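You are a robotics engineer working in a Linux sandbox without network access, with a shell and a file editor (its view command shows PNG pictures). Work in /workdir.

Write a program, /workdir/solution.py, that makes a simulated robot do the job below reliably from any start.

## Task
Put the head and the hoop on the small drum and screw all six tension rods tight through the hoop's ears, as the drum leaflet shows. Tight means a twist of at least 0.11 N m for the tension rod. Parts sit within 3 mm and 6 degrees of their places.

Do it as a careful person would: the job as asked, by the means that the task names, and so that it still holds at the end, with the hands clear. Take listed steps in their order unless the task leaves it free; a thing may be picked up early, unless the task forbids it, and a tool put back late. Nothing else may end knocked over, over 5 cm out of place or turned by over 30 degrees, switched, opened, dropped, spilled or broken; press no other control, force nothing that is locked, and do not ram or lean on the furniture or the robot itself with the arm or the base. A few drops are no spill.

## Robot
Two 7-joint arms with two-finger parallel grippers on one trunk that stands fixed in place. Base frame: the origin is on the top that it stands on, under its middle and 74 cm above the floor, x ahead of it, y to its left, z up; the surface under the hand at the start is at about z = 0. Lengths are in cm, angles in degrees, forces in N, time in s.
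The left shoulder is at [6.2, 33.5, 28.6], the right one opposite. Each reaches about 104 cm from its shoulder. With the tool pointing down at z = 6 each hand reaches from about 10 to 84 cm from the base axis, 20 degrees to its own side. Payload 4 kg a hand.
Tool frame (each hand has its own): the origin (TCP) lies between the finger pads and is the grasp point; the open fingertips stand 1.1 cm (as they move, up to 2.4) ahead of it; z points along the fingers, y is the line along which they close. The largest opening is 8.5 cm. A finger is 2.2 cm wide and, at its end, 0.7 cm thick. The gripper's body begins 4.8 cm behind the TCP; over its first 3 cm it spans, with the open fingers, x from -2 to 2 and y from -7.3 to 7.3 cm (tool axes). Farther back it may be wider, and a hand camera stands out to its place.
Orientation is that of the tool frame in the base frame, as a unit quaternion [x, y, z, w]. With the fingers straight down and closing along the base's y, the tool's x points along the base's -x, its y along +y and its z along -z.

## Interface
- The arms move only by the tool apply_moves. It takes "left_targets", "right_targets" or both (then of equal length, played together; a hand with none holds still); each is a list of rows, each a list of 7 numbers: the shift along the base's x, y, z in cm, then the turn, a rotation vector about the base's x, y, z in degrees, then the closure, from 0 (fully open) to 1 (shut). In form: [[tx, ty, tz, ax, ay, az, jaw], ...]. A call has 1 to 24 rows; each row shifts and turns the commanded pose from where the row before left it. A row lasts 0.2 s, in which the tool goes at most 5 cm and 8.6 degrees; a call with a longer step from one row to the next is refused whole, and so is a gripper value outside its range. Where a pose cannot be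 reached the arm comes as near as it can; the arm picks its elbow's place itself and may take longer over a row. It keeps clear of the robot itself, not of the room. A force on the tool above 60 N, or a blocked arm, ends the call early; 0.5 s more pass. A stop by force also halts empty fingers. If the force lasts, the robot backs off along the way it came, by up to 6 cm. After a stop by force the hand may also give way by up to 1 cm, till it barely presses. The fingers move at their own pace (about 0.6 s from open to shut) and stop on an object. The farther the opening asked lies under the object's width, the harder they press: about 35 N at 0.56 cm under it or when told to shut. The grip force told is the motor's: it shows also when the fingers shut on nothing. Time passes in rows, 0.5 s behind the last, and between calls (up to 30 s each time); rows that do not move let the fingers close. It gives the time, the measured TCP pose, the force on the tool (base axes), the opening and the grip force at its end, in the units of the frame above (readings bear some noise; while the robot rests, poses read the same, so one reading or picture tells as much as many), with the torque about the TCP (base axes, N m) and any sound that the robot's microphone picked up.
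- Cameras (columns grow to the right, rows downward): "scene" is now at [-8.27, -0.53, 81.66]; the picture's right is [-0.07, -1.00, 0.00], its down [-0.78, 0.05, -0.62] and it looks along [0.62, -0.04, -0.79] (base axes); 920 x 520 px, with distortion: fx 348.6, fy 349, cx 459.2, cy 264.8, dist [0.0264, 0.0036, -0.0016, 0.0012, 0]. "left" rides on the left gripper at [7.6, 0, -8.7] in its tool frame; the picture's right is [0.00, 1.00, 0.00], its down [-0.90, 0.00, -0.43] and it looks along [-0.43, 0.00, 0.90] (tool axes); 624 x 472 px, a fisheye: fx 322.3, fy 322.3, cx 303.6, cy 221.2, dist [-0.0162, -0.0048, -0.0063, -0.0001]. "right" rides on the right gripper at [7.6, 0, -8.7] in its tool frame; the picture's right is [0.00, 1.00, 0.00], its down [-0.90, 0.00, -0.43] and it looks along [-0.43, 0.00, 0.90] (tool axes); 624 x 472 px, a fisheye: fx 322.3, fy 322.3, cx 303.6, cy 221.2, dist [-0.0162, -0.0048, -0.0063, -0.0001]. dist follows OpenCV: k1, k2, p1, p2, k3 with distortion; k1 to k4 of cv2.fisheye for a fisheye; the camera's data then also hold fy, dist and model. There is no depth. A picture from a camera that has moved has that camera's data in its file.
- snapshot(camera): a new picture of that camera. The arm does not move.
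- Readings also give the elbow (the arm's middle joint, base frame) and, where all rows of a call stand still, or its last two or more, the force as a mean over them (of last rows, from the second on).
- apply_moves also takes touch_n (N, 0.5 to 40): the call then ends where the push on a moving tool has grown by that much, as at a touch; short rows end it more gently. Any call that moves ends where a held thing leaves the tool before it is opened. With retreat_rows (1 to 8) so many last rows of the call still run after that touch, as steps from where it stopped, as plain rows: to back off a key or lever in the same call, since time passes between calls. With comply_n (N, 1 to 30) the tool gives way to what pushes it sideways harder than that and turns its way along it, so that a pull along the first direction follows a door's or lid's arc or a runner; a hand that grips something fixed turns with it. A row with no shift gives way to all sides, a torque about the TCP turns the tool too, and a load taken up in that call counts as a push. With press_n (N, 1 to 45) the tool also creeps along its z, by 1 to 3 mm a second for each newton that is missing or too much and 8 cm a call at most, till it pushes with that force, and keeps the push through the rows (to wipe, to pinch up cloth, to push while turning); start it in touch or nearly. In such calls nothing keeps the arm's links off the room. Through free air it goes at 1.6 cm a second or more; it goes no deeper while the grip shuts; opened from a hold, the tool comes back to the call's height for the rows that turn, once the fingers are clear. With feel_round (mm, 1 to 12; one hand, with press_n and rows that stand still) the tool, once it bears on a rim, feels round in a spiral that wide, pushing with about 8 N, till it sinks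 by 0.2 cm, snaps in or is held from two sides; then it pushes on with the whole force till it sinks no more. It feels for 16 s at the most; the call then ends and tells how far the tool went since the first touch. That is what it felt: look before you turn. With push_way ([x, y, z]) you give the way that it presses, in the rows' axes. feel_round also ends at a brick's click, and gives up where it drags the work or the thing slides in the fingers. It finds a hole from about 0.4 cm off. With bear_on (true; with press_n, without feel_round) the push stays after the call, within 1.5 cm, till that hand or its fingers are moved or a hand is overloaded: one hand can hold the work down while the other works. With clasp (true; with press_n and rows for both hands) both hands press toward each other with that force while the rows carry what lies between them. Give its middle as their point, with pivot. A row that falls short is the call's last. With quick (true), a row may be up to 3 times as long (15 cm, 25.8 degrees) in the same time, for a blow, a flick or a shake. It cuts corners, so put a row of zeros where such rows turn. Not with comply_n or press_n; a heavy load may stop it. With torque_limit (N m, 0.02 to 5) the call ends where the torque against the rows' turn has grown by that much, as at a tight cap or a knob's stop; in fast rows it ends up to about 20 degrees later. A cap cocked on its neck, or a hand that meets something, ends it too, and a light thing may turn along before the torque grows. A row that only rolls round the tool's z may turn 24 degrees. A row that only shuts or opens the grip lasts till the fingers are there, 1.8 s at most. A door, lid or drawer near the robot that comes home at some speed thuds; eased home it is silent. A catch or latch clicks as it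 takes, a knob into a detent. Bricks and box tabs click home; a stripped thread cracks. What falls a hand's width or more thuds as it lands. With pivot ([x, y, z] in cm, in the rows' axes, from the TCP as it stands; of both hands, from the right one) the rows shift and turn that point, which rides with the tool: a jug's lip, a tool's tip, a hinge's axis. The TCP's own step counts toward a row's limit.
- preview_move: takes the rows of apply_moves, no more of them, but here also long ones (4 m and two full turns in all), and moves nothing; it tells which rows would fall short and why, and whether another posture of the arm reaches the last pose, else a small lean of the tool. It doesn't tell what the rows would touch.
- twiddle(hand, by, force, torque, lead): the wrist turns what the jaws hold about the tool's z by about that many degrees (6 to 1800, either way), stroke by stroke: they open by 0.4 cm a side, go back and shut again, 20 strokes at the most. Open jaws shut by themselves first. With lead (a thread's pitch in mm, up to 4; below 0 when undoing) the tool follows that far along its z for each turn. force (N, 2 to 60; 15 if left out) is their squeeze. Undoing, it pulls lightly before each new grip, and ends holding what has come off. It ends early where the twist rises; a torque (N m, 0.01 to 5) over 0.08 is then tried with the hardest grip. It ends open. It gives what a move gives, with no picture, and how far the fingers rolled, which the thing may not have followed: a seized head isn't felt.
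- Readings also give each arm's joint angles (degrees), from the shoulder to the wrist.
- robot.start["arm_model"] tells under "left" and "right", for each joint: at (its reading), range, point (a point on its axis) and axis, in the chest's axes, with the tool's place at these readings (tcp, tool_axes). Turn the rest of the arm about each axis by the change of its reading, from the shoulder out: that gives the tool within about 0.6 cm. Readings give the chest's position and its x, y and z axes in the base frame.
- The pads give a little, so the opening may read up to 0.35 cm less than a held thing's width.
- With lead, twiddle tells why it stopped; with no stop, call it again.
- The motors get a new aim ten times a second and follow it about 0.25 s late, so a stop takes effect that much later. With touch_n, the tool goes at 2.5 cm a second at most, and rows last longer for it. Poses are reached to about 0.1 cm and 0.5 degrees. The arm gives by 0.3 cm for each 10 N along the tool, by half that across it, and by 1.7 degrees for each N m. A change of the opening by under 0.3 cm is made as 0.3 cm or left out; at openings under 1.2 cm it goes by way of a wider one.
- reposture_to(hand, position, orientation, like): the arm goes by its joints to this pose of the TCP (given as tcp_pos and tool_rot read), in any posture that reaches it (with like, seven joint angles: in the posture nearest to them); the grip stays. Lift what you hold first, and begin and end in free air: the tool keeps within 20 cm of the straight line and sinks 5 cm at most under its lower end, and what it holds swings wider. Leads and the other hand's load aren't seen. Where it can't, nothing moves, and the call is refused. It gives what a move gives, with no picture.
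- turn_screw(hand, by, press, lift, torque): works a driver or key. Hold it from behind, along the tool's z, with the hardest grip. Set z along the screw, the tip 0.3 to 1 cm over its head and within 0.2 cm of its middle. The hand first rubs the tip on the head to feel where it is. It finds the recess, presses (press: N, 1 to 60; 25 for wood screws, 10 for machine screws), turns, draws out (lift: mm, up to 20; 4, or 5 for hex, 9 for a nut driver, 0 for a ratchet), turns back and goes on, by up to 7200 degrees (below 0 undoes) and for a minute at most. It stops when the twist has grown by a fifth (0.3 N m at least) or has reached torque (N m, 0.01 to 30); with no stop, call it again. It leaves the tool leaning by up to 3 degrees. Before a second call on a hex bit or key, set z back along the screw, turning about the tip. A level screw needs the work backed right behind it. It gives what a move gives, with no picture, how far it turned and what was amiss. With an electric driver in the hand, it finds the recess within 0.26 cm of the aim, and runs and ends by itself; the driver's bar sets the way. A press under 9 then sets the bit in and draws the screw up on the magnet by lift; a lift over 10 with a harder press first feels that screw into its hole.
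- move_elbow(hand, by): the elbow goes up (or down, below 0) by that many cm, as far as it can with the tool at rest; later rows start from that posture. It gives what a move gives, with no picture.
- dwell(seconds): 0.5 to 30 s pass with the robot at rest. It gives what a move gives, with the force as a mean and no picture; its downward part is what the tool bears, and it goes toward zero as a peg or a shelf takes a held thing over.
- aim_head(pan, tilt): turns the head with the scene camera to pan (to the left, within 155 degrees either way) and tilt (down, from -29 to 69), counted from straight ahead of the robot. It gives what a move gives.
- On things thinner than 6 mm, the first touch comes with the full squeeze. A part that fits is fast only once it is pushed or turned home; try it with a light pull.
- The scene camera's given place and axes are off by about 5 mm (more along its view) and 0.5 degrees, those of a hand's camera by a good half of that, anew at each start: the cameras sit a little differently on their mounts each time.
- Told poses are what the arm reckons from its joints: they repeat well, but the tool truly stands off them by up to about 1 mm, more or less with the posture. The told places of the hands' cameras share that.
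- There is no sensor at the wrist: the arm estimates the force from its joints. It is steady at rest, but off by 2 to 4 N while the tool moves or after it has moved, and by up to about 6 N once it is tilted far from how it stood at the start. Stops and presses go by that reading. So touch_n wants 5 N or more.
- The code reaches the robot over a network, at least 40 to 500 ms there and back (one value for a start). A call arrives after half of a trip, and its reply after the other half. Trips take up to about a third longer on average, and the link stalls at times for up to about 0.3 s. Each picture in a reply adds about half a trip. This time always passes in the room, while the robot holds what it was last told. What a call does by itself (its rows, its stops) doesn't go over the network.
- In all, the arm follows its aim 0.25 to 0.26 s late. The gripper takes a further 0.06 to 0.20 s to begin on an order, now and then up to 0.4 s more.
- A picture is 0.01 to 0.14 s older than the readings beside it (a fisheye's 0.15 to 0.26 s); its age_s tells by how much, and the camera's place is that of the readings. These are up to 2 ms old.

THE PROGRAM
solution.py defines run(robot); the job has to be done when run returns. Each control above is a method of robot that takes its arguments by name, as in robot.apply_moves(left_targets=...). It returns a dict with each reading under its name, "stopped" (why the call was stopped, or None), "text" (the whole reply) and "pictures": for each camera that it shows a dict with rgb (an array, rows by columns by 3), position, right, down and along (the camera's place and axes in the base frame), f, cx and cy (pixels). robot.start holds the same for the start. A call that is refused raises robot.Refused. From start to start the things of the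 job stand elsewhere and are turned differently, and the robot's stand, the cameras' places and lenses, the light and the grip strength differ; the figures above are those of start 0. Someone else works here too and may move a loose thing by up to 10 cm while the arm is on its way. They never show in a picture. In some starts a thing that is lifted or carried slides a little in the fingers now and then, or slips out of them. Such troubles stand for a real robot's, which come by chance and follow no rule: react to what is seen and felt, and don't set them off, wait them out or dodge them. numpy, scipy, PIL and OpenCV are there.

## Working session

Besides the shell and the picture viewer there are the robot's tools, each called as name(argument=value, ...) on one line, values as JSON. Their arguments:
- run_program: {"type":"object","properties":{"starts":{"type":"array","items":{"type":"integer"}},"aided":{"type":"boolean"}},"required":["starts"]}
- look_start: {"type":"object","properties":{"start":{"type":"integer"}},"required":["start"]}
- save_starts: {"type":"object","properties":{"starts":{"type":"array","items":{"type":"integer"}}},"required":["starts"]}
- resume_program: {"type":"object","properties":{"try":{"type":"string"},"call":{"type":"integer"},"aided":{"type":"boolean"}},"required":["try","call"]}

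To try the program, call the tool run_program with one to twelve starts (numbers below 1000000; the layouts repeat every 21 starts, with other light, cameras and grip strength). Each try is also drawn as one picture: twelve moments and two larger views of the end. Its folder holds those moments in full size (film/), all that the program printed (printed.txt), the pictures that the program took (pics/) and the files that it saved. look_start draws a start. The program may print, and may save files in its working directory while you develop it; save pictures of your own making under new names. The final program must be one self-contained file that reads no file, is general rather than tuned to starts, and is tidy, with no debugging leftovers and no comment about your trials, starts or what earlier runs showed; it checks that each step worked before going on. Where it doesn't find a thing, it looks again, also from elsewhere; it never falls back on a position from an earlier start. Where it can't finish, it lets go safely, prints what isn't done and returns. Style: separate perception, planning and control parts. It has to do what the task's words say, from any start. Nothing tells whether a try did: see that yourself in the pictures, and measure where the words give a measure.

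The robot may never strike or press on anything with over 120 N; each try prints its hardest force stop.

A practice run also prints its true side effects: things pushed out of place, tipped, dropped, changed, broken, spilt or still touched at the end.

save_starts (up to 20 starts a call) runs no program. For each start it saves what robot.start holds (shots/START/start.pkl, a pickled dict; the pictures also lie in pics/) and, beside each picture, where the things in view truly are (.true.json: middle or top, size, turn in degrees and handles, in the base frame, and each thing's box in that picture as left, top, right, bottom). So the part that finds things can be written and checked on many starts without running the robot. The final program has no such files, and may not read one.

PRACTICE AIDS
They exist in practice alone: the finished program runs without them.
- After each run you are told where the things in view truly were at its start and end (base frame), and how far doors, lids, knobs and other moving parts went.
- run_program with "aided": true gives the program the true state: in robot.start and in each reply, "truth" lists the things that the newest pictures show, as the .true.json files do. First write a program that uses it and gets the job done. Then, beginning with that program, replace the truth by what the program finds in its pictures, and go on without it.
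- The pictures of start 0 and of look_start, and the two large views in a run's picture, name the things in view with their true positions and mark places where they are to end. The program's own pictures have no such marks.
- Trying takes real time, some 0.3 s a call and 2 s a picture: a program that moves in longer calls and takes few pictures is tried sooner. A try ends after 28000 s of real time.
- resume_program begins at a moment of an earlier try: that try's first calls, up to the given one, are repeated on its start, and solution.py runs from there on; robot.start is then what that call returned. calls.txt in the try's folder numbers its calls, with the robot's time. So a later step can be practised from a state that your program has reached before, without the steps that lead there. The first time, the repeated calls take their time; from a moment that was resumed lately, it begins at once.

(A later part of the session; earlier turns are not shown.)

```bash
cd /workdir && ls -la . src src/old dev && cat src/p0_head.py src/p1_see.py
```

```text
.:
total 48
drwxr-xr-x  8 agent agent  4096 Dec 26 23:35 .
drwxr-xr-x 22 root  root   4096 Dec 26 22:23 ..
drwxr-xr-x  2 agent agent  4096 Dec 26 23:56 dev
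drwxr-xr-x  2 agent agent  4096 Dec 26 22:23 pics
drwxr-xr-x 34 agent agent  4096 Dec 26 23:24 runs
drwxr-xr-x 21 agent agent  4096 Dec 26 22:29 shots
-rw-r--r--  1 agent agent 14355 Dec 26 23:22 solution.py
drwxr-xr-x  3 agent agent  4096 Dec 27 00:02 src
drwxr-xr-x  3 agent agent  4096 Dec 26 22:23 start0

dev:
total 20916
drwxr-xr-x 2 agent agent    4096 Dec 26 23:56 .
drwxr-xr-x 8 agent agent    4096 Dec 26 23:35 ..
-rw-r--r-- 1 agent agent    8552 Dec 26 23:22 aided1.py
-rw-r--r-- 1 agent agent    3490 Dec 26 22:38 base.py
-rw-r--r-- 1 agent agent    2570 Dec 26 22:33 cam.py
-rw-r--r-- 1 agent agent     578 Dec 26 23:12 crop.py
-rw-r--r-- 1 agent agent    5803 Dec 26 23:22 ctl.py
-rw-r--r-- 1 agent agent    1099 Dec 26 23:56 dims.py
-rw-r--r-- 1 agent agent    5488 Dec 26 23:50 lab.py
-rw-r--r-- 1 agent agent 2661381 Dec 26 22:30 leaf.png
-rw-r--r-- 1 agent agent     643 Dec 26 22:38 mont.py
-rw-r--r-- 1 agent agent    2432 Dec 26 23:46 mounts.pkl
-rw-r--r-- 1 agent agent 4439900 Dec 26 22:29 sc0.png
-rw-r--r-- 1 agent agent 4419905 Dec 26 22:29 sc1.png
-rw-r--r-- 1 agent agent 4154711 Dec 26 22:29 sc2.png
-rw-r--r-- 1 agent agent  792504 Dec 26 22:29 sc3.png
-rw-r--r-- 1 agent agent     906 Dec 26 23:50 t1.py
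-rw-r--r-- 1 agent agent     827 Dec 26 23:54 t10.py
-rw-r--r-- 1 agent agent     864 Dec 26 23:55 t11.py
-rw-r--r-- 1 agent agent    1968 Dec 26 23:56 t12.py
-rw-r--r-- 1 agent agent     648 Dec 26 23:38 t2.py
-rw-r--r-- 1 agent agent     444 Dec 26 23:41 t3.py
-rw-r--r-- 1 agent agent     452 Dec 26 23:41 t4.py
-rw-r--r-- 1 agent agent     339 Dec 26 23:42 t5.py
-rw-r--r-- 1 agent agent     453 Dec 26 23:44 t6.py
-rw-r--r-- 1 agent agent     974 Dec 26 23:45 t7.py
-rw-r--r-- 1 agent agent     414 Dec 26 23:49 t8.py
-rw-r--r-- 1 agent agent     705 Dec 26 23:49 t9.py
-rw-r--r-- 1 agent agent 2840427 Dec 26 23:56 v.png
-rw-r--r-- 1 agent agent 1082349 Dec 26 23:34 v1.png
-rw-r--r-- 1 agent agent  898001 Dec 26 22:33 v2.png

src:
total 48
drwxr-xr-x 3 agent agent  4096 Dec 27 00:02 .
drwxr-xr-x 8 agent agent  4096 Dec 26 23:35 ..
drwxr-xr-x 2 agent agent  4096 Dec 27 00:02 old
-rw-r--r-- 1 agent agent  2236 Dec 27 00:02 p0_head.py
-rw-r--r-- 1 agent agent 15525 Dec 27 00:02 p1_see.py
-rw-r--r-- 1 agent agent  7493 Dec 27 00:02 p2_find.py
-rw-r--r-- 1 agent agent  5138 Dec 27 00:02 p3_plan.py

src/old:
total 48
drwxr-xr-x 2 agent agent  4096 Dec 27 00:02 .
drwxr-xr-x 3 agent agent  4096 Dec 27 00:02 ..
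-rw-r--r-- 1 agent agent  1099 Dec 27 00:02 dims.py
-rw-r--r-- 1 agent agent  5488 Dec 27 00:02 lab.py
-rw-r--r-- 1 agent agent  2085 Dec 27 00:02 p0_head.py
-rw-r--r-- 1 agent agent 19669 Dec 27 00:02 p1_see.py
-rw-r--r-- 1 agent agent  3757 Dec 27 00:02 p2_find.py
"""Assembles a small drum: head, hoop and six tension rods screwed tight.

Lengths are in cm and angles in degrees, in the robot's base frame. The file has
three parts: perception (edge models of the parts, fitted to the pictures of the
hand cameras), planning (where the hands go) and control (the moves and the job).
"""
from dataclasses import dataclass, replace

import cv2
import numpy as np
from scipy.optimize import least_squares
from scipy.spatial.transform import Rotation

SIDES = ("left", "right")
SIGN = {"left": 1.0, "right": -1.0}
UP = np.array([0.0, 0.0, 1.0])
OPEN = 8.5

# A hand's camera in its tool frame: the place, and the picture's right, down and along.
CAMERA_PLACE = np.array([7.6, 0.0, -8.7])
CAMERA_AXES = np.array([[0.0, 1.0, 0.0], [-0.9026, 0.0, -0.4305], [-0.4305, 0.0, 0.9026]])
MOUNT_SCATTER = np.array([0.25, 0.25, 0.4, 0.4, 0.4, 0.4])

# Sizes of the parts and the heights at which they rest.
FELT_Z = 1.0
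RIM_Z = 9.5                 # top of the shell
LUG_RADIUS = 9.3            # circle of the lugs and of the hoop's ears
LUG_TOP_Z = 7.2
LUG_MOUTH_Z = 6.9           # where a rod's tip meets the thread
HEAD_RADIUS = 8.26
HEAD_HEIGHT = 1.4
HEAD_STAND_Z = 5.2          # top of the head on its stand
HEAD_SEATED_Z = 9.7
HOOP_WALL_RADIUS = 8.0
HOOP_HEIGHT = 2.1
HOOP_SEATED_Z = 11.1
EAR_Z = 9.3                 # top of an ear of the seated hoop
ROD_LENGTH = 6.5
RACK_TOP_Z = 4.4
ROD_RACKED_Z = 1.4          # tip of a rod that stands in its rack
ROD_SEATED_Z = 6.3
THREAD_TURN = 6 * 360.0     # from the lug's mouth to the seat


def unit(angle):
    """The level unit vector at this angle from the x axis."""
    return np.array([np.cos(np.radians(angle)), np.sin(np.radians(angle)), 0.0])


def bearing(vector):
    return float(np.degrees(np.arctan2(vector[1], vector[0])))


def wrap(angle, period=360.0):
    return (angle + period / 2) % period - period / 2


def at_height(point, z):
    return np.array([point[0], point[1], z], float)


def gap(a, b):
    """The level distance between two points."""
    return float(np.hypot(a[0] - b[0], a[1] - b[1]))


def fingertip(opening):
    """How far the fingertips stand ahead of the TCP at this opening."""
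    return 2.4 - 0.018 * opening ** 2


# ---------------------------------------------------------------- perception: pictures

def grain_of(rgb, clear):
    """Edge direction at each pixel as a doubled-angle vector, of length near 1 at clear edges."""
    tone = np.sqrt(rgb + 12.0)
    gx = cv2.Sobel(tone, cv2.CV_32F, 1, 0, scale=0.125)
    gy = cv2.Sobel(tone, cv2.CV_32F, 0, 1, scale=0.125)
    xx, yy, xy = (gx * gx).sum(-1), (gy * gy).sum(-1), (gx * gy).sum(-1)
    scale = (xx + yy + 0.35 ** 2) ** -0.85 * clear
    return np.dstack([(xx - yy) * scale, 2 * xy * scale])


def sample(image, pixels):
    flat = np.asarray(pixels, np.float32).reshape(-1, pixels.shape[-2], 2)
    return cv2.remap(image, flat, None, cv2.INTER_LINEAR).reshape(pixels.shape[:-1] + image.shape[2:])


class View:
    """A picture of a hand's fisheye camera, with the pose of that hand.

    mount is the camera's mounting error (shift and turn in its own axes); calibration
    sets it in place. With an opening, the fingers are masked out.
    """

    def __init__(self, picture, side, tcp, mount, opening=None):
        self.side, self.tcp, self.mount = side, np.array(tcp, float), mount
        self.rgb = cv2.GaussianBlur(np.asarray(picture["rgb"], np.float32), (0, 0), 0.6)
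        self.told_axes = np.array([picture["right"], picture["down"], picture["along"]], float)
        self.tool = Rotation.from_matrix(self.told_axes.T @ CAMERA_AXES)
        self.told_place = self.tcp + self.tool.apply(CAMERA_PLACE)
        self.focal = np.array([picture["f"], picture.get("fy", picture["f"])], float)
        self.middle = np.array([picture["cx"], picture["cy"]], float)
        self.bend = [*np.array(picture["dist"], float)[3::-1], 1.0]
        self.clear = self._clear_pixels(opening)
        self.grain = grain_of(self.rgb, self.clear)

    @property
    def place(self):
        return self.told_place + self.mount[:3] @ self.told_axes

    def _axes(self, mount):
        return Rotation.from_rotvec(mount[3:], degrees=True).as_matrix() @ self.told_axes

    def project(self, points, mount=None):
        mount = self.mount if mount is None else mount
        local = (points - self.told_place - mount[:3] @ self.told_axes) @ self._axes(mount).T
        radius = np.hypot(local[..., 0], local[..., 1]) + 1e-9
        theta = np.minimum(np.arctan2(radius, local[..., 2]), 1.4)
        bent = theta * np.polyval(self.bend, theta * theta)
        return self.middle + self.focal * local[..., :2] * (bent / radius)[..., None]

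    def on_level(self, pixel, z):
        """Where the ray through this pixel meets the level z."""
        flat = (np.asarray(pixel, float) - self.middle) / self.focal
        theta = bent = np.linalg.norm(flat) + 1e-9
        for _ in range(6):
            theta = bent / np.polyval(self.bend, min(theta, 1.4) ** 2)
        ray = np.append(np.sin(theta) * flat / bent, np.cos(theta)) @ self._axes(self.mount)
        return self.place + ray * (z - self.place[2]) / min(ray[2], -0.05)

    def _clear_pixels(self, opening):
        """1 where neither the gripper nor the edge of the lens is in the way."""
        clear = np.zeros(self.rgb.shape[:2], np.float32)
        cv2.circle(clear, tuple(int(c) for c in self.middle), int(self.focal[0]), 1.0, -1)
        clear[:3] = clear[-3:] = clear[:, :3] = clear[:, -3:] = 0
        if opening is not None:
            half, tip = opening / 2, fingertip(opening) + 0.05
            finger = np.array([[0.95, half - 0.05, tip], [0.95, half + 0.95, tip], [1.3, half + 1.6, tip - 1.2],
                               [1.6, half + 2.4, tip - 4.2], [2.1, 7.6, -4.0], [2.1, 7.6, -8.0], [2.1, 0, -8.0],
                               [2.1, 0, -4.0], [-1.1, half - 0.15, tip - 3.7], [-1.1, half - 0.05, tip]])
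            for mirror in (1, -1):
                outline = self.project(self.tcp + self.tool.apply(finger * [1, mirror, 1]))
                cv2.fillPoly(clear, [np.round(outline).astype(np.int32)], 0.0)
        return clear

    def trace(self, points, tangents):
        """Pixels of edge points given in the base frame, and the edges' normals in the picture."""
        pixels = self.project(points)
        along = self.project(points + 0.02 * tangents) - pixels
        along /= np.linalg.norm(along, axis=-1, keepdims=True) + 1e-12
        return pixels, along[..., ::-1] * [1, -1]

    def agreement(self, points, tangents):
        """For each edge point, how well the picture shows an edge of the right direction there."""
        pixels, normals = self.trace(points, tangents)
        grain, nx, ny = sample(self.grain, pixels), normals[..., 0], normals[..., 1]
        return grain[..., 0] * (nx * nx - ny * ny) + grain[..., 1] * 2 * nx * ny

    def edge_offsets(self, pixels, normals, reach):
        """Distance along each normal to the likeliest edge in the picture, and that edge's contrast."""
        steps = np.arange(-reach * 2.5 - 1, reach * 2.5 + 1.01, 0.5)
        line = pixels[:, None] + steps[None, :, None] * normals[:, None]
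        along = normals[:, None, ::-1] * [1, -1]
        profile = sum(sample(self.rgb, line + k * along) for k in (-0.8, 0, 0.8)) / 3
        slope = np.linalg.norm(profile[:, 2:] - profile[:, :-2], axis=-1)
        before, here, after = slope[:, :-2], slope[:, 1:-1], slope[:, 2:]
        places = steps[2:-2]
        merit = np.sqrt(here) * np.exp(-0.5 * (places / reach) ** 2) * (here >= before) * (here >= after)
        best = (np.arange(len(pixels)), merit.argmax(1))
        bend = np.minimum(before[best] + after[best] - 2 * here[best], -1e-6)
        offsets = places[best[1]] + 0.25 * np.clip((before[best] - after[best]) / bend, -1, 1)
        return offsets, here[best] * (merit[best] > 0)


# ---------------------------------------------------------------- perception: models of the parts

class Shape:
    """A part's edges in its own frame, and the upright tubes with which it hides other edges."""

    def __init__(self, radius=0.0, proof=()):
        self.radius = radius    # of the circle at the part's top
        self.proof = proof      # groups of edges, each of which must be found where it is in view
        self.points, self.tangents, self.tags = np.zeros((0, 3)), np.zeros((0, 3)), np.zeros(0, object)
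        self.tubes, self.lumps = [], []

    def _add(self, tag, points, tangents):
        self.points = np.vstack([self.points, points])
        self.tangents = np.vstack([self.tangents, tangents])
        self.tags = np.append(self.tags, [tag] * len(points))

    def circle(self, tag, radius, z, centre=(0, 0, 0), arc=(0, 360)):
        angles = np.arange(*arc, min(20.0, 22.5 / radius))
        spokes = np.array([unit(angle) for angle in angles])
        self._add(tag, centre + radius * spokes + z * UP, np.cross(UP, spokes))

    def line(self, tag, start, end):
        span = np.subtract(end, start)
        shares = np.linspace(0.1, 0.9, int(max(8, 6 * np.linalg.norm(span))))
        self._add(tag, start + shares[:, None] * span, [span] * len(shares))

    def tube(self, inner, outer, bottom, top, centre=(0, 0, 0)):
        self.tubes.append((centre[0], centre[1], inner, outer, bottom, top))

    def lump(self, tag, corners):
        """A convex piece whose outline is an edge; it hides the lumps that are added after it."""
        self.lumps.append((tag, np.array(corners, float)))

    def hides(self, points, eye):
        hidden = np.zeros(len(points), bool)
        ray = eye - points
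        rise = np.where(np.abs(ray[:, 2]) < 1e-6, 1e-6, ray[:, 2])
        for x, y, inner, outer, bottom, top in self.tubes:
            ends = np.clip((np.array([[bottom + 0.02], [top - 0.02]]) - points[:, 2]) / rise, 0, 1)
            a, b = points[:, :2] - (x, y) + ends[..., None] * ray[:, :2]
            span = b - a
            share = np.clip(-(a * span).sum(1) / ((span * span).sum(1) + 1e-9), 0, 1)
            nearest = np.linalg.norm(a + share[:, None] * span, axis=1)
            farthest = np.maximum(np.linalg.norm(a, axis=1), np.linalg.norm(b, axis=1))
            hidden |= (ends[0] != ends[1]) & (nearest < outer - 0.005) & (farthest > inner + 0.005)
        return hidden


def cylinder(radius, bottom, top, centre=(0, 0, 0)):
    return [centre + radius * unit(angle) + z * UP for angle in range(0, 360, 15) for z in (bottom, top)]


def finger_shape():
    """The pads of the fully open fingers, in the tool frame."""
    shape = Shape(proof=[("pad",)])
    corners = np.array([[0.855, 5.10, 1.08], [0.855, 4.58, 1.08], [0.835, 4.27, 1.08], [-1.035, 4.26, 1.08],
                        [1.115, 4.895, -2.62], [1.115, 4.385, -2.62], [-0.985, 4.2, -1.52]])
    for mirror in (1, -1):
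        for start, end in ((0, 1), (2, 3), (0, 4), (1, 5), (3, 6)):
            shape.line("pad", corners[start] * [1, mirror, 1], corners[end] * [1, mirror, 1])
    return shape


def shell_shape():
    """Origin at the middle of the rim; lugs at 0, 60, ... degrees."""
    shape, lug_top = Shape(7.25, [("rim",), ("lug", "bore")]), LUG_TOP_Z - RIM_Z
    shape.circle("rim", 7.53, 0)
    shape.circle("rim", 6.98, -0.4)
    shape.tube(6.98, 7.53, FELT_Z - RIM_Z, -0.4)
    for angle in range(0, 360, 60):
        centre = LUG_RADIUS * unit(angle)
        shape.circle("lug", 0.6, lug_top, centre)
        shape.circle("bore", 0.23, lug_top, centre)
        shape.lump("tube", cylinder(0.6, lug_top - 3.2, lug_top, centre))
    return shape


def head_shape():
    """Origin at the middle of the spot."""
    shape = Shape(2.38, [("spot",), ("ring",)])
    shape.circle("spot", 2.38, 0)
    shape.circle("ring", HEAD_RADIUS, -0.7)
    shape.tube(0, 7.7, -0.7, 0)
    shape.tube(0, HEAD_RADIUS, -HEAD_HEIGHT, -0.7)
    return shape


def hoop_shape():
    """Origin at the middle of the top; ears at 0, 60, ... degrees."""
    shape, ear_top = Shape(8.05, [("top", "flange"), ("ear", "eye")]), EAR_Z - HOOP_SEATED_Z
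    shape.circle("top", 8.34, -0.05)
    shape.circle("top", 7.81, 0)
    shape.tube(7.81, 8.34, -0.25, -0.05)
    shape.tube(7.81, 8.1, ear_top, -0.25)
    shape.tube(7.81, 8.72, -HOOP_HEIGHT, ear_top - 0.05)
    for angle in range(0, 360, 60):
        centre = LUG_RADIUS * unit(angle)
        shape.circle("ear", 0.92, ear_top, centre, (angle - 100, angle + 101))
        shape.circle("eye", 0.33, ear_top, centre)
        shape.tube(0.33, 0.92, -HOOP_HEIGHT, ear_top, centre)
        shape.circle("flange", 8.72, ear_top - 0.05, arc=(angle + 8, angle + 53))
    return shape


def rod_shape():
    """Origin at the tip; the wing lies along x."""
    shape = Shape(proof=[("wing", "facet", "end", "collar", "shank")])
    for sign in (1, -1):
        shape.line("facet", (-1.155, sign * 0.175, ROD_LENGTH), (1.155, sign * 0.175, ROD_LENGTH))
        for x, z in ((1.155, ROD_LENGTH), (1.27, ROD_LENGTH - 0.05)):
            shape.line("end", (sign * x, -0.2, z), (sign * x, 0.2, z))
    ball = [0.3 * (np.cos(np.radians(rise)) * unit(angle) + np.sin(np.radians(rise)) * UP)
            for angle in range(0, 360, 45) for rise in (-90, -45, 0, 45, 90)]
    core = [(x, y, z) for x in (-1.07, 1.07) for y in (-0.08, 0.08) for z in (5.4, 6.2)]
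    shape.lump("wing", [np.add(corner, spoke) for corner in core for spoke in ball])
    shape.lump("collar", cylinder(0.6, 3.0, 3.2))
    shape.lump("shank", cylinder(0.25, 0.0, 3.0))
    return shape


def slab_shape():
    """A wide block that hides whatever is below its origin."""
    shape = Shape()
    shape.tube(0, 500, -20, 0)
    return shape


FINGERS, SHELL, HEAD, HOOP, ROD, SLAB = (
    finger_shape(), shell_shape(), head_shape(), hoop_shape(), rod_shape(), slab_shape())


class Part:
    """A shape at a pose: x, y, z, then a turn about z and leans about x and y, after its rest attitude."""

    def __init__(self, shape, place, yaw=0.0, rest=np.eye(3)):
        self.shape, self.rest = shape, rest
        self.pose = np.array([*place, yaw, 0.0, 0.0], float)
        self.match = {}         # tag: (edge points in view, edge points found) in the last fit

    @property
    def place(self):
        return self.pose[:3].copy()

    @property
    def yaw(self):
        return float(self.pose[3])

    @property
    def lean(self):
        return float(np.degrees(np.arccos(np.clip(self.axes()[2, 2], -1, 1))))

    def copy(self):
        twin = Part(self.shape, self.place, rest=self.rest)
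        twin.pose, twin.match = self.pose.copy(), dict(self.match)
        return twin

    def axes(self, pose=None):
        pose = self.pose if pose is None else pose
        return Rotation.from_euler("zxy", pose[..., 3:], degrees=True).as_matrix() @ self.rest

    def to_base(self, points, pose=None):
        pose = self.pose if pose is None else pose
        return points @ self.axes(pose).T + pose[:3]

    def to_own(self, points):
        return (points - self.pose[:3]) @ self.axes()

    def in_view(self, *tags):
        return sum(self.match.get(tag, (0, 0))[0] for tag in tags or self.match)

    def found(self, *tags):
        """The share of the edge points in view, of these tags or of all, that the last fit found."""
        return sum(self.match.get(tag, (0, 0))[1] for tag in tags or self.match) / max(self.in_view(*tags), 1)

    def is_seen(self, share=0.45):
        groups = [tags for tags in self.shape.proof if self.in_view(*tags) >= 15]
        return bool(groups) and all(self.found(*tags) >= share for tags in groups)

    def outlines(self, view):
        """Each lump's outline as a ring of its corners, in the part's frame and in the picture."""
        for tag, corners in self.shape.lumps:
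            pixels = view.project(self.to_base(corners)).astype(np.float32)
            ring = cv2.convexHull(pixels, returnPoints=False)[:, 0]
            yield tag, corners[ring], pixels[ring]

    def edges(self, view, scene=()):
        """The edge points that this view shows, in the part's frame, with their tangents and tags."""
        points, tangents, tags = [self.shape.points], [self.shape.tangents], [self.shape.tags]
        rods = np.zeros(view.clear.shape, np.float32)
        for other in scene:
            for _, _, pixels in other.outlines(view) if other.shape is ROD else ():
                cv2.fillConvexPoly(rods, np.round(pixels).astype(np.int32), 1.0)
        rods = cv2.dilate(rods, np.ones((3, 3)))
        cover = rods.copy()
        for tag, corners, pixels in self.outlines(view):
            closed = np.vstack([corners, corners[:1]])
            walk = np.append(0, np.cumsum(np.linalg.norm(np.roll(pixels, -1, 0) - pixels, axis=1) + 1e-3))
            marks = np.arange(0, walk[-1], 2.0 if self.shape is ROD else 3.0)
            here, there = (np.stack([np.interp((marks + d) % walk[-1], walk, c) for c in closed.T], 1) for d in (0, 0.7))
            free = sample(cover, view.project(self.to_base(here))) < 0.01
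            points.append(here[free])
            tangents.append((there - here)[free])
            tags.append(np.full(free.sum(), tag, object))
            cv2.fillConvexPoly(cover, np.round(pixels).astype(np.int32), 1.0)
        points, tangents, tags = np.vstack(points), np.vstack(tangents), np.concatenate(tags)
        in_base = self.to_base(points)
        shown = sample(view.clear - rods, view.project(in_base)) > 0.99
        for other in (self, *scene):
            shown &= ~other.shape.hides(other.to_own(in_base), other.to_own(view.place))
        tangents = tangents / (np.linalg.norm(tangents, axis=1, keepdims=True) + 1e-9)
        return points[shown], tangents[shown], tags[shown]


RACK_TOP = Part(SLAB, (RACK_TOP_Z - 0.1) * UP)
```

```bash
cd /workdir && cat src/p2_find.py src/p3_plan.py
```

```text
# ---------------------------------------------------------------- perception: fitting and finding

def grid(half_widths, steps):
    """Pose changes on a grid."""
    lines = [np.arange(-round(half / step), round(half / step) + 1) * step for half, step in zip(half_widths, steps)]
    return np.stack([m.ravel() for m in np.meshgrid(*lines)], 1)


def search(view, part, changes, scene):
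    """Moves the part by the one of these pose changes that suits the picture best."""
    points, tangents, _ = part.edges(view, scene)
    if len(points):
        chosen, scores = slice(None, None, 1 + len(points) // 160), []
        for poses in np.array_split(part.pose + changes, 1 + len(changes) // 2000):
            turned = part.axes(poses).transpose(0, 2, 1)
            scores += [view.agreement(points[chosen] @ turned + poses[:, None, :3], tangents[chosen] @ turned).sum(1)]
        part.pose = part.pose + changes[np.concatenate(scores).argmax()]


def refine(view, part, first, spread, scene):
    """Draws the part's edges onto the picture's, while the spread ties its pose to the first guess."""
    nudges = np.diag([0.01, 0.01, 0.01, 0.05, 0.05, 0.05])
    part.match = {}
    for reaches in ((2.5, 2.0, 1.5), (1.2, 1.0, 1.0)):
        points, tangents, tags = part.edges(view, scene)
        if not len(points):
            return
        for reach in reaches:
            pixels, normals = view.trace(part.to_base(points), tangents @ part.axes().T)
            offsets, contrast = view.edge_offsets(pixels, normals, reach)
            slopes = np.zeros((len(points), 6))
            for k in np.flatnonzero(spread):
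                moved = view.project(part.to_base(points, part.pose + nudges[k]))
                slopes[:, k] = ((moved - pixels) * normals).sum(1) / nudges[k, k] * spread[k]
            weights = np.clip(contrast / 25, 0, 1) / (1 + (offsets / (0.6 * reach)) ** 2) ** 2
            drift = (part.pose - first) / np.maximum(spread, 1e-9)
            normal = np.eye(6) + slopes.T @ (slopes * weights[:, None])
            part.pose += np.linalg.solve(normal, slopes.T @ (offsets * weights) - drift) * spread
    hit = (np.abs(offsets) < 0.9) & (contrast > 8)
    part.match = {tag: (int((tags == tag).sum()), int(hit[tags == tag].sum())) for tag in set(tags)}


def follow(view, guess, shift, rise=0.0, turn=0.0, lean=0.0, scene=()):
    """The part as this view shows it, within about so much of the guess."""
    part, spread = guess.copy(), np.array([shift, shift, rise, turn, lean, lean], float)
    sight = part.place - view.place
    pitch = 1.5 * np.linalg.norm(sight) / view.focal[0]
    steps = np.array([pitch, pitch, 0.25 if shift > rise / 4 else pitch, 5.0 if part.shape is ROD else 0.8, 1.5, 1.5])
    close = np.minimum(spread, steps) * [1, 1, 1, 0, 0, 0]
    for chosen in ([1, 1, 1, rise == 0, 0, 0], [0, 0, 0, 1, 0, 0], [0, 0, 0, 0, 1, 1]):
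        if (spread * chosen).any():
            changes = grid(np.where(chosen, spread, close), steps)
            if shift > rise / 4:
                changes[:, :2] += changes[:, 2:3] * sight[:2] / sight[2]
            search(view, part, changes, scene)
    refine(view, part, guess.pose, spread, scene)
    return part


def ring_places(view, radius, z, count=4):
    """The likeliest middles of a circle of this radius on the level z."""
    ticks = np.linspace(-48, 48, 481)
    points = np.dstack([*np.meshgrid(ticks, ticks), np.zeros((481, 481))]) + at_height(view.place, z)
    pixels = view.project(points)
    grain = grain_of(sample(view.rgb, pixels), cv2.erode(sample(view.clear, pixels), np.ones((3, 3))))
    x, y = np.meshgrid(*[ticks[np.abs(ticks) < radius + 1]] * 2)
    band, angle = np.exp(-0.5 * ((np.hypot(x, y) - radius) / 0.25) ** 2), 2 * np.arctan2(y, x)
    votes = sum(cv2.filter2D(grain[..., k], -1, band * wave(angle)) for k, wave in enumerate((np.cos, np.sin)))
    peaks = np.nonzero(votes == cv2.dilate(votes, np.ones((15, 15))))
    return points[peaks][np.argsort(-votes[peaks])[:count]]


def find_ring(view, shape, heights):
    """Looks all over the picture for a shell, head or hoop whose top is near one of these heights."""
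    for lean in (0.0, 9.0):
        for z in heights:
            for place in ring_places(view, shape.radius, z):
                part = follow(view, Part(shape, place), 0.6, 1.2, 30 * (shape is not HEAD), lean)
                part = follow(view, part, 0.3, 0.5, 2 * (shape is not HEAD), lean)
                whole = len(shape.points) * (0.6 if shape is HEAD else 0.4)
                if part.is_seen(0.62) and part.in_view() > whole and all(part.in_view(*t) >= 15 for t in shape.proof):
                    return part
    return None


def brass_spots(view):
    """The pixel at the middle of each small patch of brass."""
    red, green, blue = view.rgb.transpose(2, 0, 1)
    brass = np.clip((green - blue) / (red + 30), 0, None)
    brass = cv2.morphologyEx(brass, cv2.MORPH_TOPHAT, np.ones((25, 25))) * view.clear
    patches = cv2.morphologyEx((brass > 0.17).astype(np.uint8), cv2.MORPH_CLOSE, np.ones((3, 3)))
    _, _, sizes, middles = cv2.connectedComponentsWithStats(patches)
    return [middle for middle, size in zip(middles[1:], sizes[1:]) if size[4] >= 25 and max(size[2:4]) < 90]


def upright_rod(view, place, shift, scene=()):
    """The upright rod near this place of its tip, however its wing is turned."""
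    return max((follow(view, Part(ROD, place, yaw), shift, turn=22, scene=scene) for yaw in (-45, 0, 45, 90)),
               key=Part.found)


def find_racked_rods(view):
    rods = []
    for spot in brass_spots(view):
        place = at_height(view.on_level(spot, ROD_RACKED_Z + 5.4), ROD_RACKED_Z)
        if gap(place, view.place) < 20:
            rod = upright_rod(view, place, 0.6, [RACK_TOP])
            if rod.is_seen(0.55) and all(gap(rod.place, other.place) > 2 for other in rods):
                rods.append(rod)
    return rods


def find_fingers(view):
    return follow(view, Part(FINGERS, view.tcp, rest=view.tool.as_matrix()), 0.8, 1.25, 1.0, 0.5)


def calibrate(shells, fingers):
    """Finds the cameras' mounting errors. Gives the shell's true pose and the worst misfit in pixels.

    Both arguments list pairs of a view and the thing as it was fitted in that view alone.
    """
    mounts = {view.side: view.mount for view, _ in shells}
    marks, pads = SHELL.points[np.isin(SHELL.tags, ("rim", "bore"))][::9], FINGERS.points[::3]
    far = [(view, view.project(fit.to_base(marks))) for view, fit in shells]
    near = [(view, view.tcp + view.tool.apply(pads), view.project(fit.to_base(pads))) for view, fit in fingers]

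    def shell_of(numbers):
        return Part(SHELL, at_height(numbers, RIM_Z), numbers[2])

    def misfits(numbers):
        trial = dict(zip(mounts, numbers[3:].reshape(-1, 6)))
        in_base = shell_of(numbers).to_base(marks)
        return ([view.project(in_base, trial[view.side]) - seen for view, seen in far]
                + [view.project(points, trial[view.side]) - seen for view, points, seen in near])

    def cost(numbers):
        return np.append(np.vstack(misfits(numbers)) / 2.5, numbers[3:].reshape(-1, 6) / MOUNT_SCATTER)

    numbers = least_squares(cost, [*shells[0][1].pose[[0, 1, 3]], *np.zeros(6 * len(mounts))]).x
    worst = max(np.linalg.norm(errors, axis=1).mean() for errors in misfits(numbers))
    for mount, found in zip(mounts.values(), numbers[3:].reshape(-1, 6)):
        mount[:] = found
    return shell_of(numbers), worst


# ---------------------------------------------------------------- planning

DOWN = Rotation.from_quat([0, 1, 0, 0])
SHOULDER = (6.2, 33.5)
CLEAR_Z = 21.6              # a hand at this height carries a rod over all that is on the tray
ROD_OPENING = 3.8
ROD_GRIP = 7.1              # from the TCP down to the tip of a held rod
STROKE_END = {"left": 75.0, "right": -285.0}


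@dataclass(frozen=True)
class Pose:
    """An aim for a hand. With no lean or roll the fingers point down; the camera is at yaw + 180.

    The yaw is not wrapped: it stays within 0 to 290 for the left wrist and -290 to 0 for the right.
    """
    place: np.ndarray
    yaw: float
    lean: float = 0.0
    roll: float = 0.0
    opening: float = OPEN

    @property
    def angles(self):
        return np.array([self.yaw, self.lean, self.roll])

    @property
    def attitude(self):
        return Rotation.from_euler("ZYX", self.angles, degrees=True) * DOWN

    def at(self, z):
        return replace(self, place=at_height(self.place, z))

    def shifted(self, shift):
        return replace(self, place=self.place + shift)

    def opened(self, opening):
        return replace(self, opening=opening)

    def moved_to(self, place, attitude):
        yaw, lean, roll = (attitude * DOWN.inv()).as_euler("ZYX", degrees=True)
        return Pose(np.array(place, float), self.yaw + wrap(yaw - self.yaw), lean, roll, self.opening)

    def toward(self, goal, share):
        angles = self.angles + share * (goal.angles - self.angles)
        return Pose(self.place + share * (goal.place - self.place), *angles, goal.opening)


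def posture_for(side, pose):
    """Joint angles of the elbow-up posture in which the wrist has room to turn."""
    azimuth = -SIGN[side] * bearing(pose.place[:2] - [SHOULDER[0], SIGN[side] * SHOULDER[1]])
    return [azimuth, 28.0, 0.0, 78.0, 0.0, 75.0, 180.0 - azimuth - SIGN[side] * pose.yaw]


def survey_poses(side):
    """High places from which a hand's camera covers its half of the work top."""
    return [Pose(np.array([x, SIGN[side] * y, 33.0]), SIGN[side] * 180) for x, y in ((52, 20), (58, 34), (45, 16))]


def park_pose(side, drum):
    return Pose(at_height(drum.place, 29.0) + [3, SIGN[side] * 24, 0], SIGN[side] * 180)


def look_pose(target, yaw, height, ahead=11.0, opening=OPEN):
    """The camera stands this high over the target and sees it `ahead` degrees off the vertical."""
    camera = target + height * (UP - unit(yaw) * np.tan(np.radians(ahead)))
    return Pose(camera + CAMERA_PLACE[0] * unit(yaw) + CAMERA_PLACE[2] * UP, yaw, opening=opening)


def carrying(pose, now, goal):
    """The pose that takes a held part from where it is now to the goal."""
    turn = Rotation.from_matrix(goal.axes() @ now.axes().T)
    return pose.moved_to(goal.place + turn.apply(pose.place - now.place), turn * pose.attitude)


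def cross_axis(part):
    """The direction of the lug or ear that lies nearest to the left."""
    return 90.0 + wrap(part.yaw - 90.0, 60.0)


def cradle(top, axis, slack):
    """Both hands, leaning, with the sides of their fingers at the ring of a head that has its top here."""
    opening, poses = 5.0, {}
    reach = np.sqrt(HEAD_RADIUS ** 2 - (opening / 2) ** 2) + slack
    under = float(np.clip(top[2] - HEAD_HEIGHT - FELT_Z - 0.25, -0.25, 1.2))
    for side in SIDES:
        pose = Pose(np.zeros(3), axis - 90 + SIGN[side] * 90, lean=20.0, opening=opening)
        touch = top - HEAD_HEIGHT * UP + SIGN[side] * reach * unit(axis)
        poses[side] = pose.shifted(touch - pose.attitude.apply([1.1, 0, 2.05 - under]))
    return poses


def hoop_pinch(side, hoop, shell):
    """Fingers astride the hoop's wall, midway between two ears, with the camera toward the drum."""
    axis = cross_axis(hoop)
    outward = axis + (90 if hoop.place[0] > shell.place[0] - 5.5 else -90)
    wall = hoop.to_base(HOOP_WALL_RADIUS * unit(outward - hoop.yaw))
    return Pose(wall + 1.3 * UP, axis - 90 + SIGN[side] * 90, opening=3.0)


def rod_pinch(side, rod, opening=3.0):
    """Fingers on the flat faces of an upright rod's wing."""
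    return Pose(rod.place + ROD_GRIP * UP, SIGN[side] * 180 + wrap(rod.yaw, 180.0), opening=opening)


def rod_order(shell):
    """The lugs, as angles in the shell's frame, in crossing order; each with the hand on its side."""
    first = cross_axis(shell) - shell.yaw
    return [(SIDES[k % 2], first + turn) for k, turn in enumerate((0, 180, -60, 120, 60, 240))]


def on_lug_circle(part, angle, z):
    return at_height(part.to_base(LUG_RADIUS * unit(angle) - 2.0 * UP), z)


def insertion_yaw(side, shell):
    """The camera is outside of the drum, and the wings will end side by side as in the leaflet."""
    return float(np.clip(cross_axis(shell) - 90 + SIGN[side] * 270, -285, 285))


def lug_look_pose(side, shell, angle):
    """A hand with a rod stands so that its camera sees the lug's mouth beside the ear."""
    yaw = insertion_yaw(side, shell)
    aside = unit(yaw + 90) * (1 if unit(yaw + 90) @ unit(shell.yaw + angle) > -0.3 else -1)
    return Pose(on_lug_circle(shell, angle, CLEAR_Z) - 4.5 * unit(yaw) + 6 * aside, yaw, opening=0.0)
```

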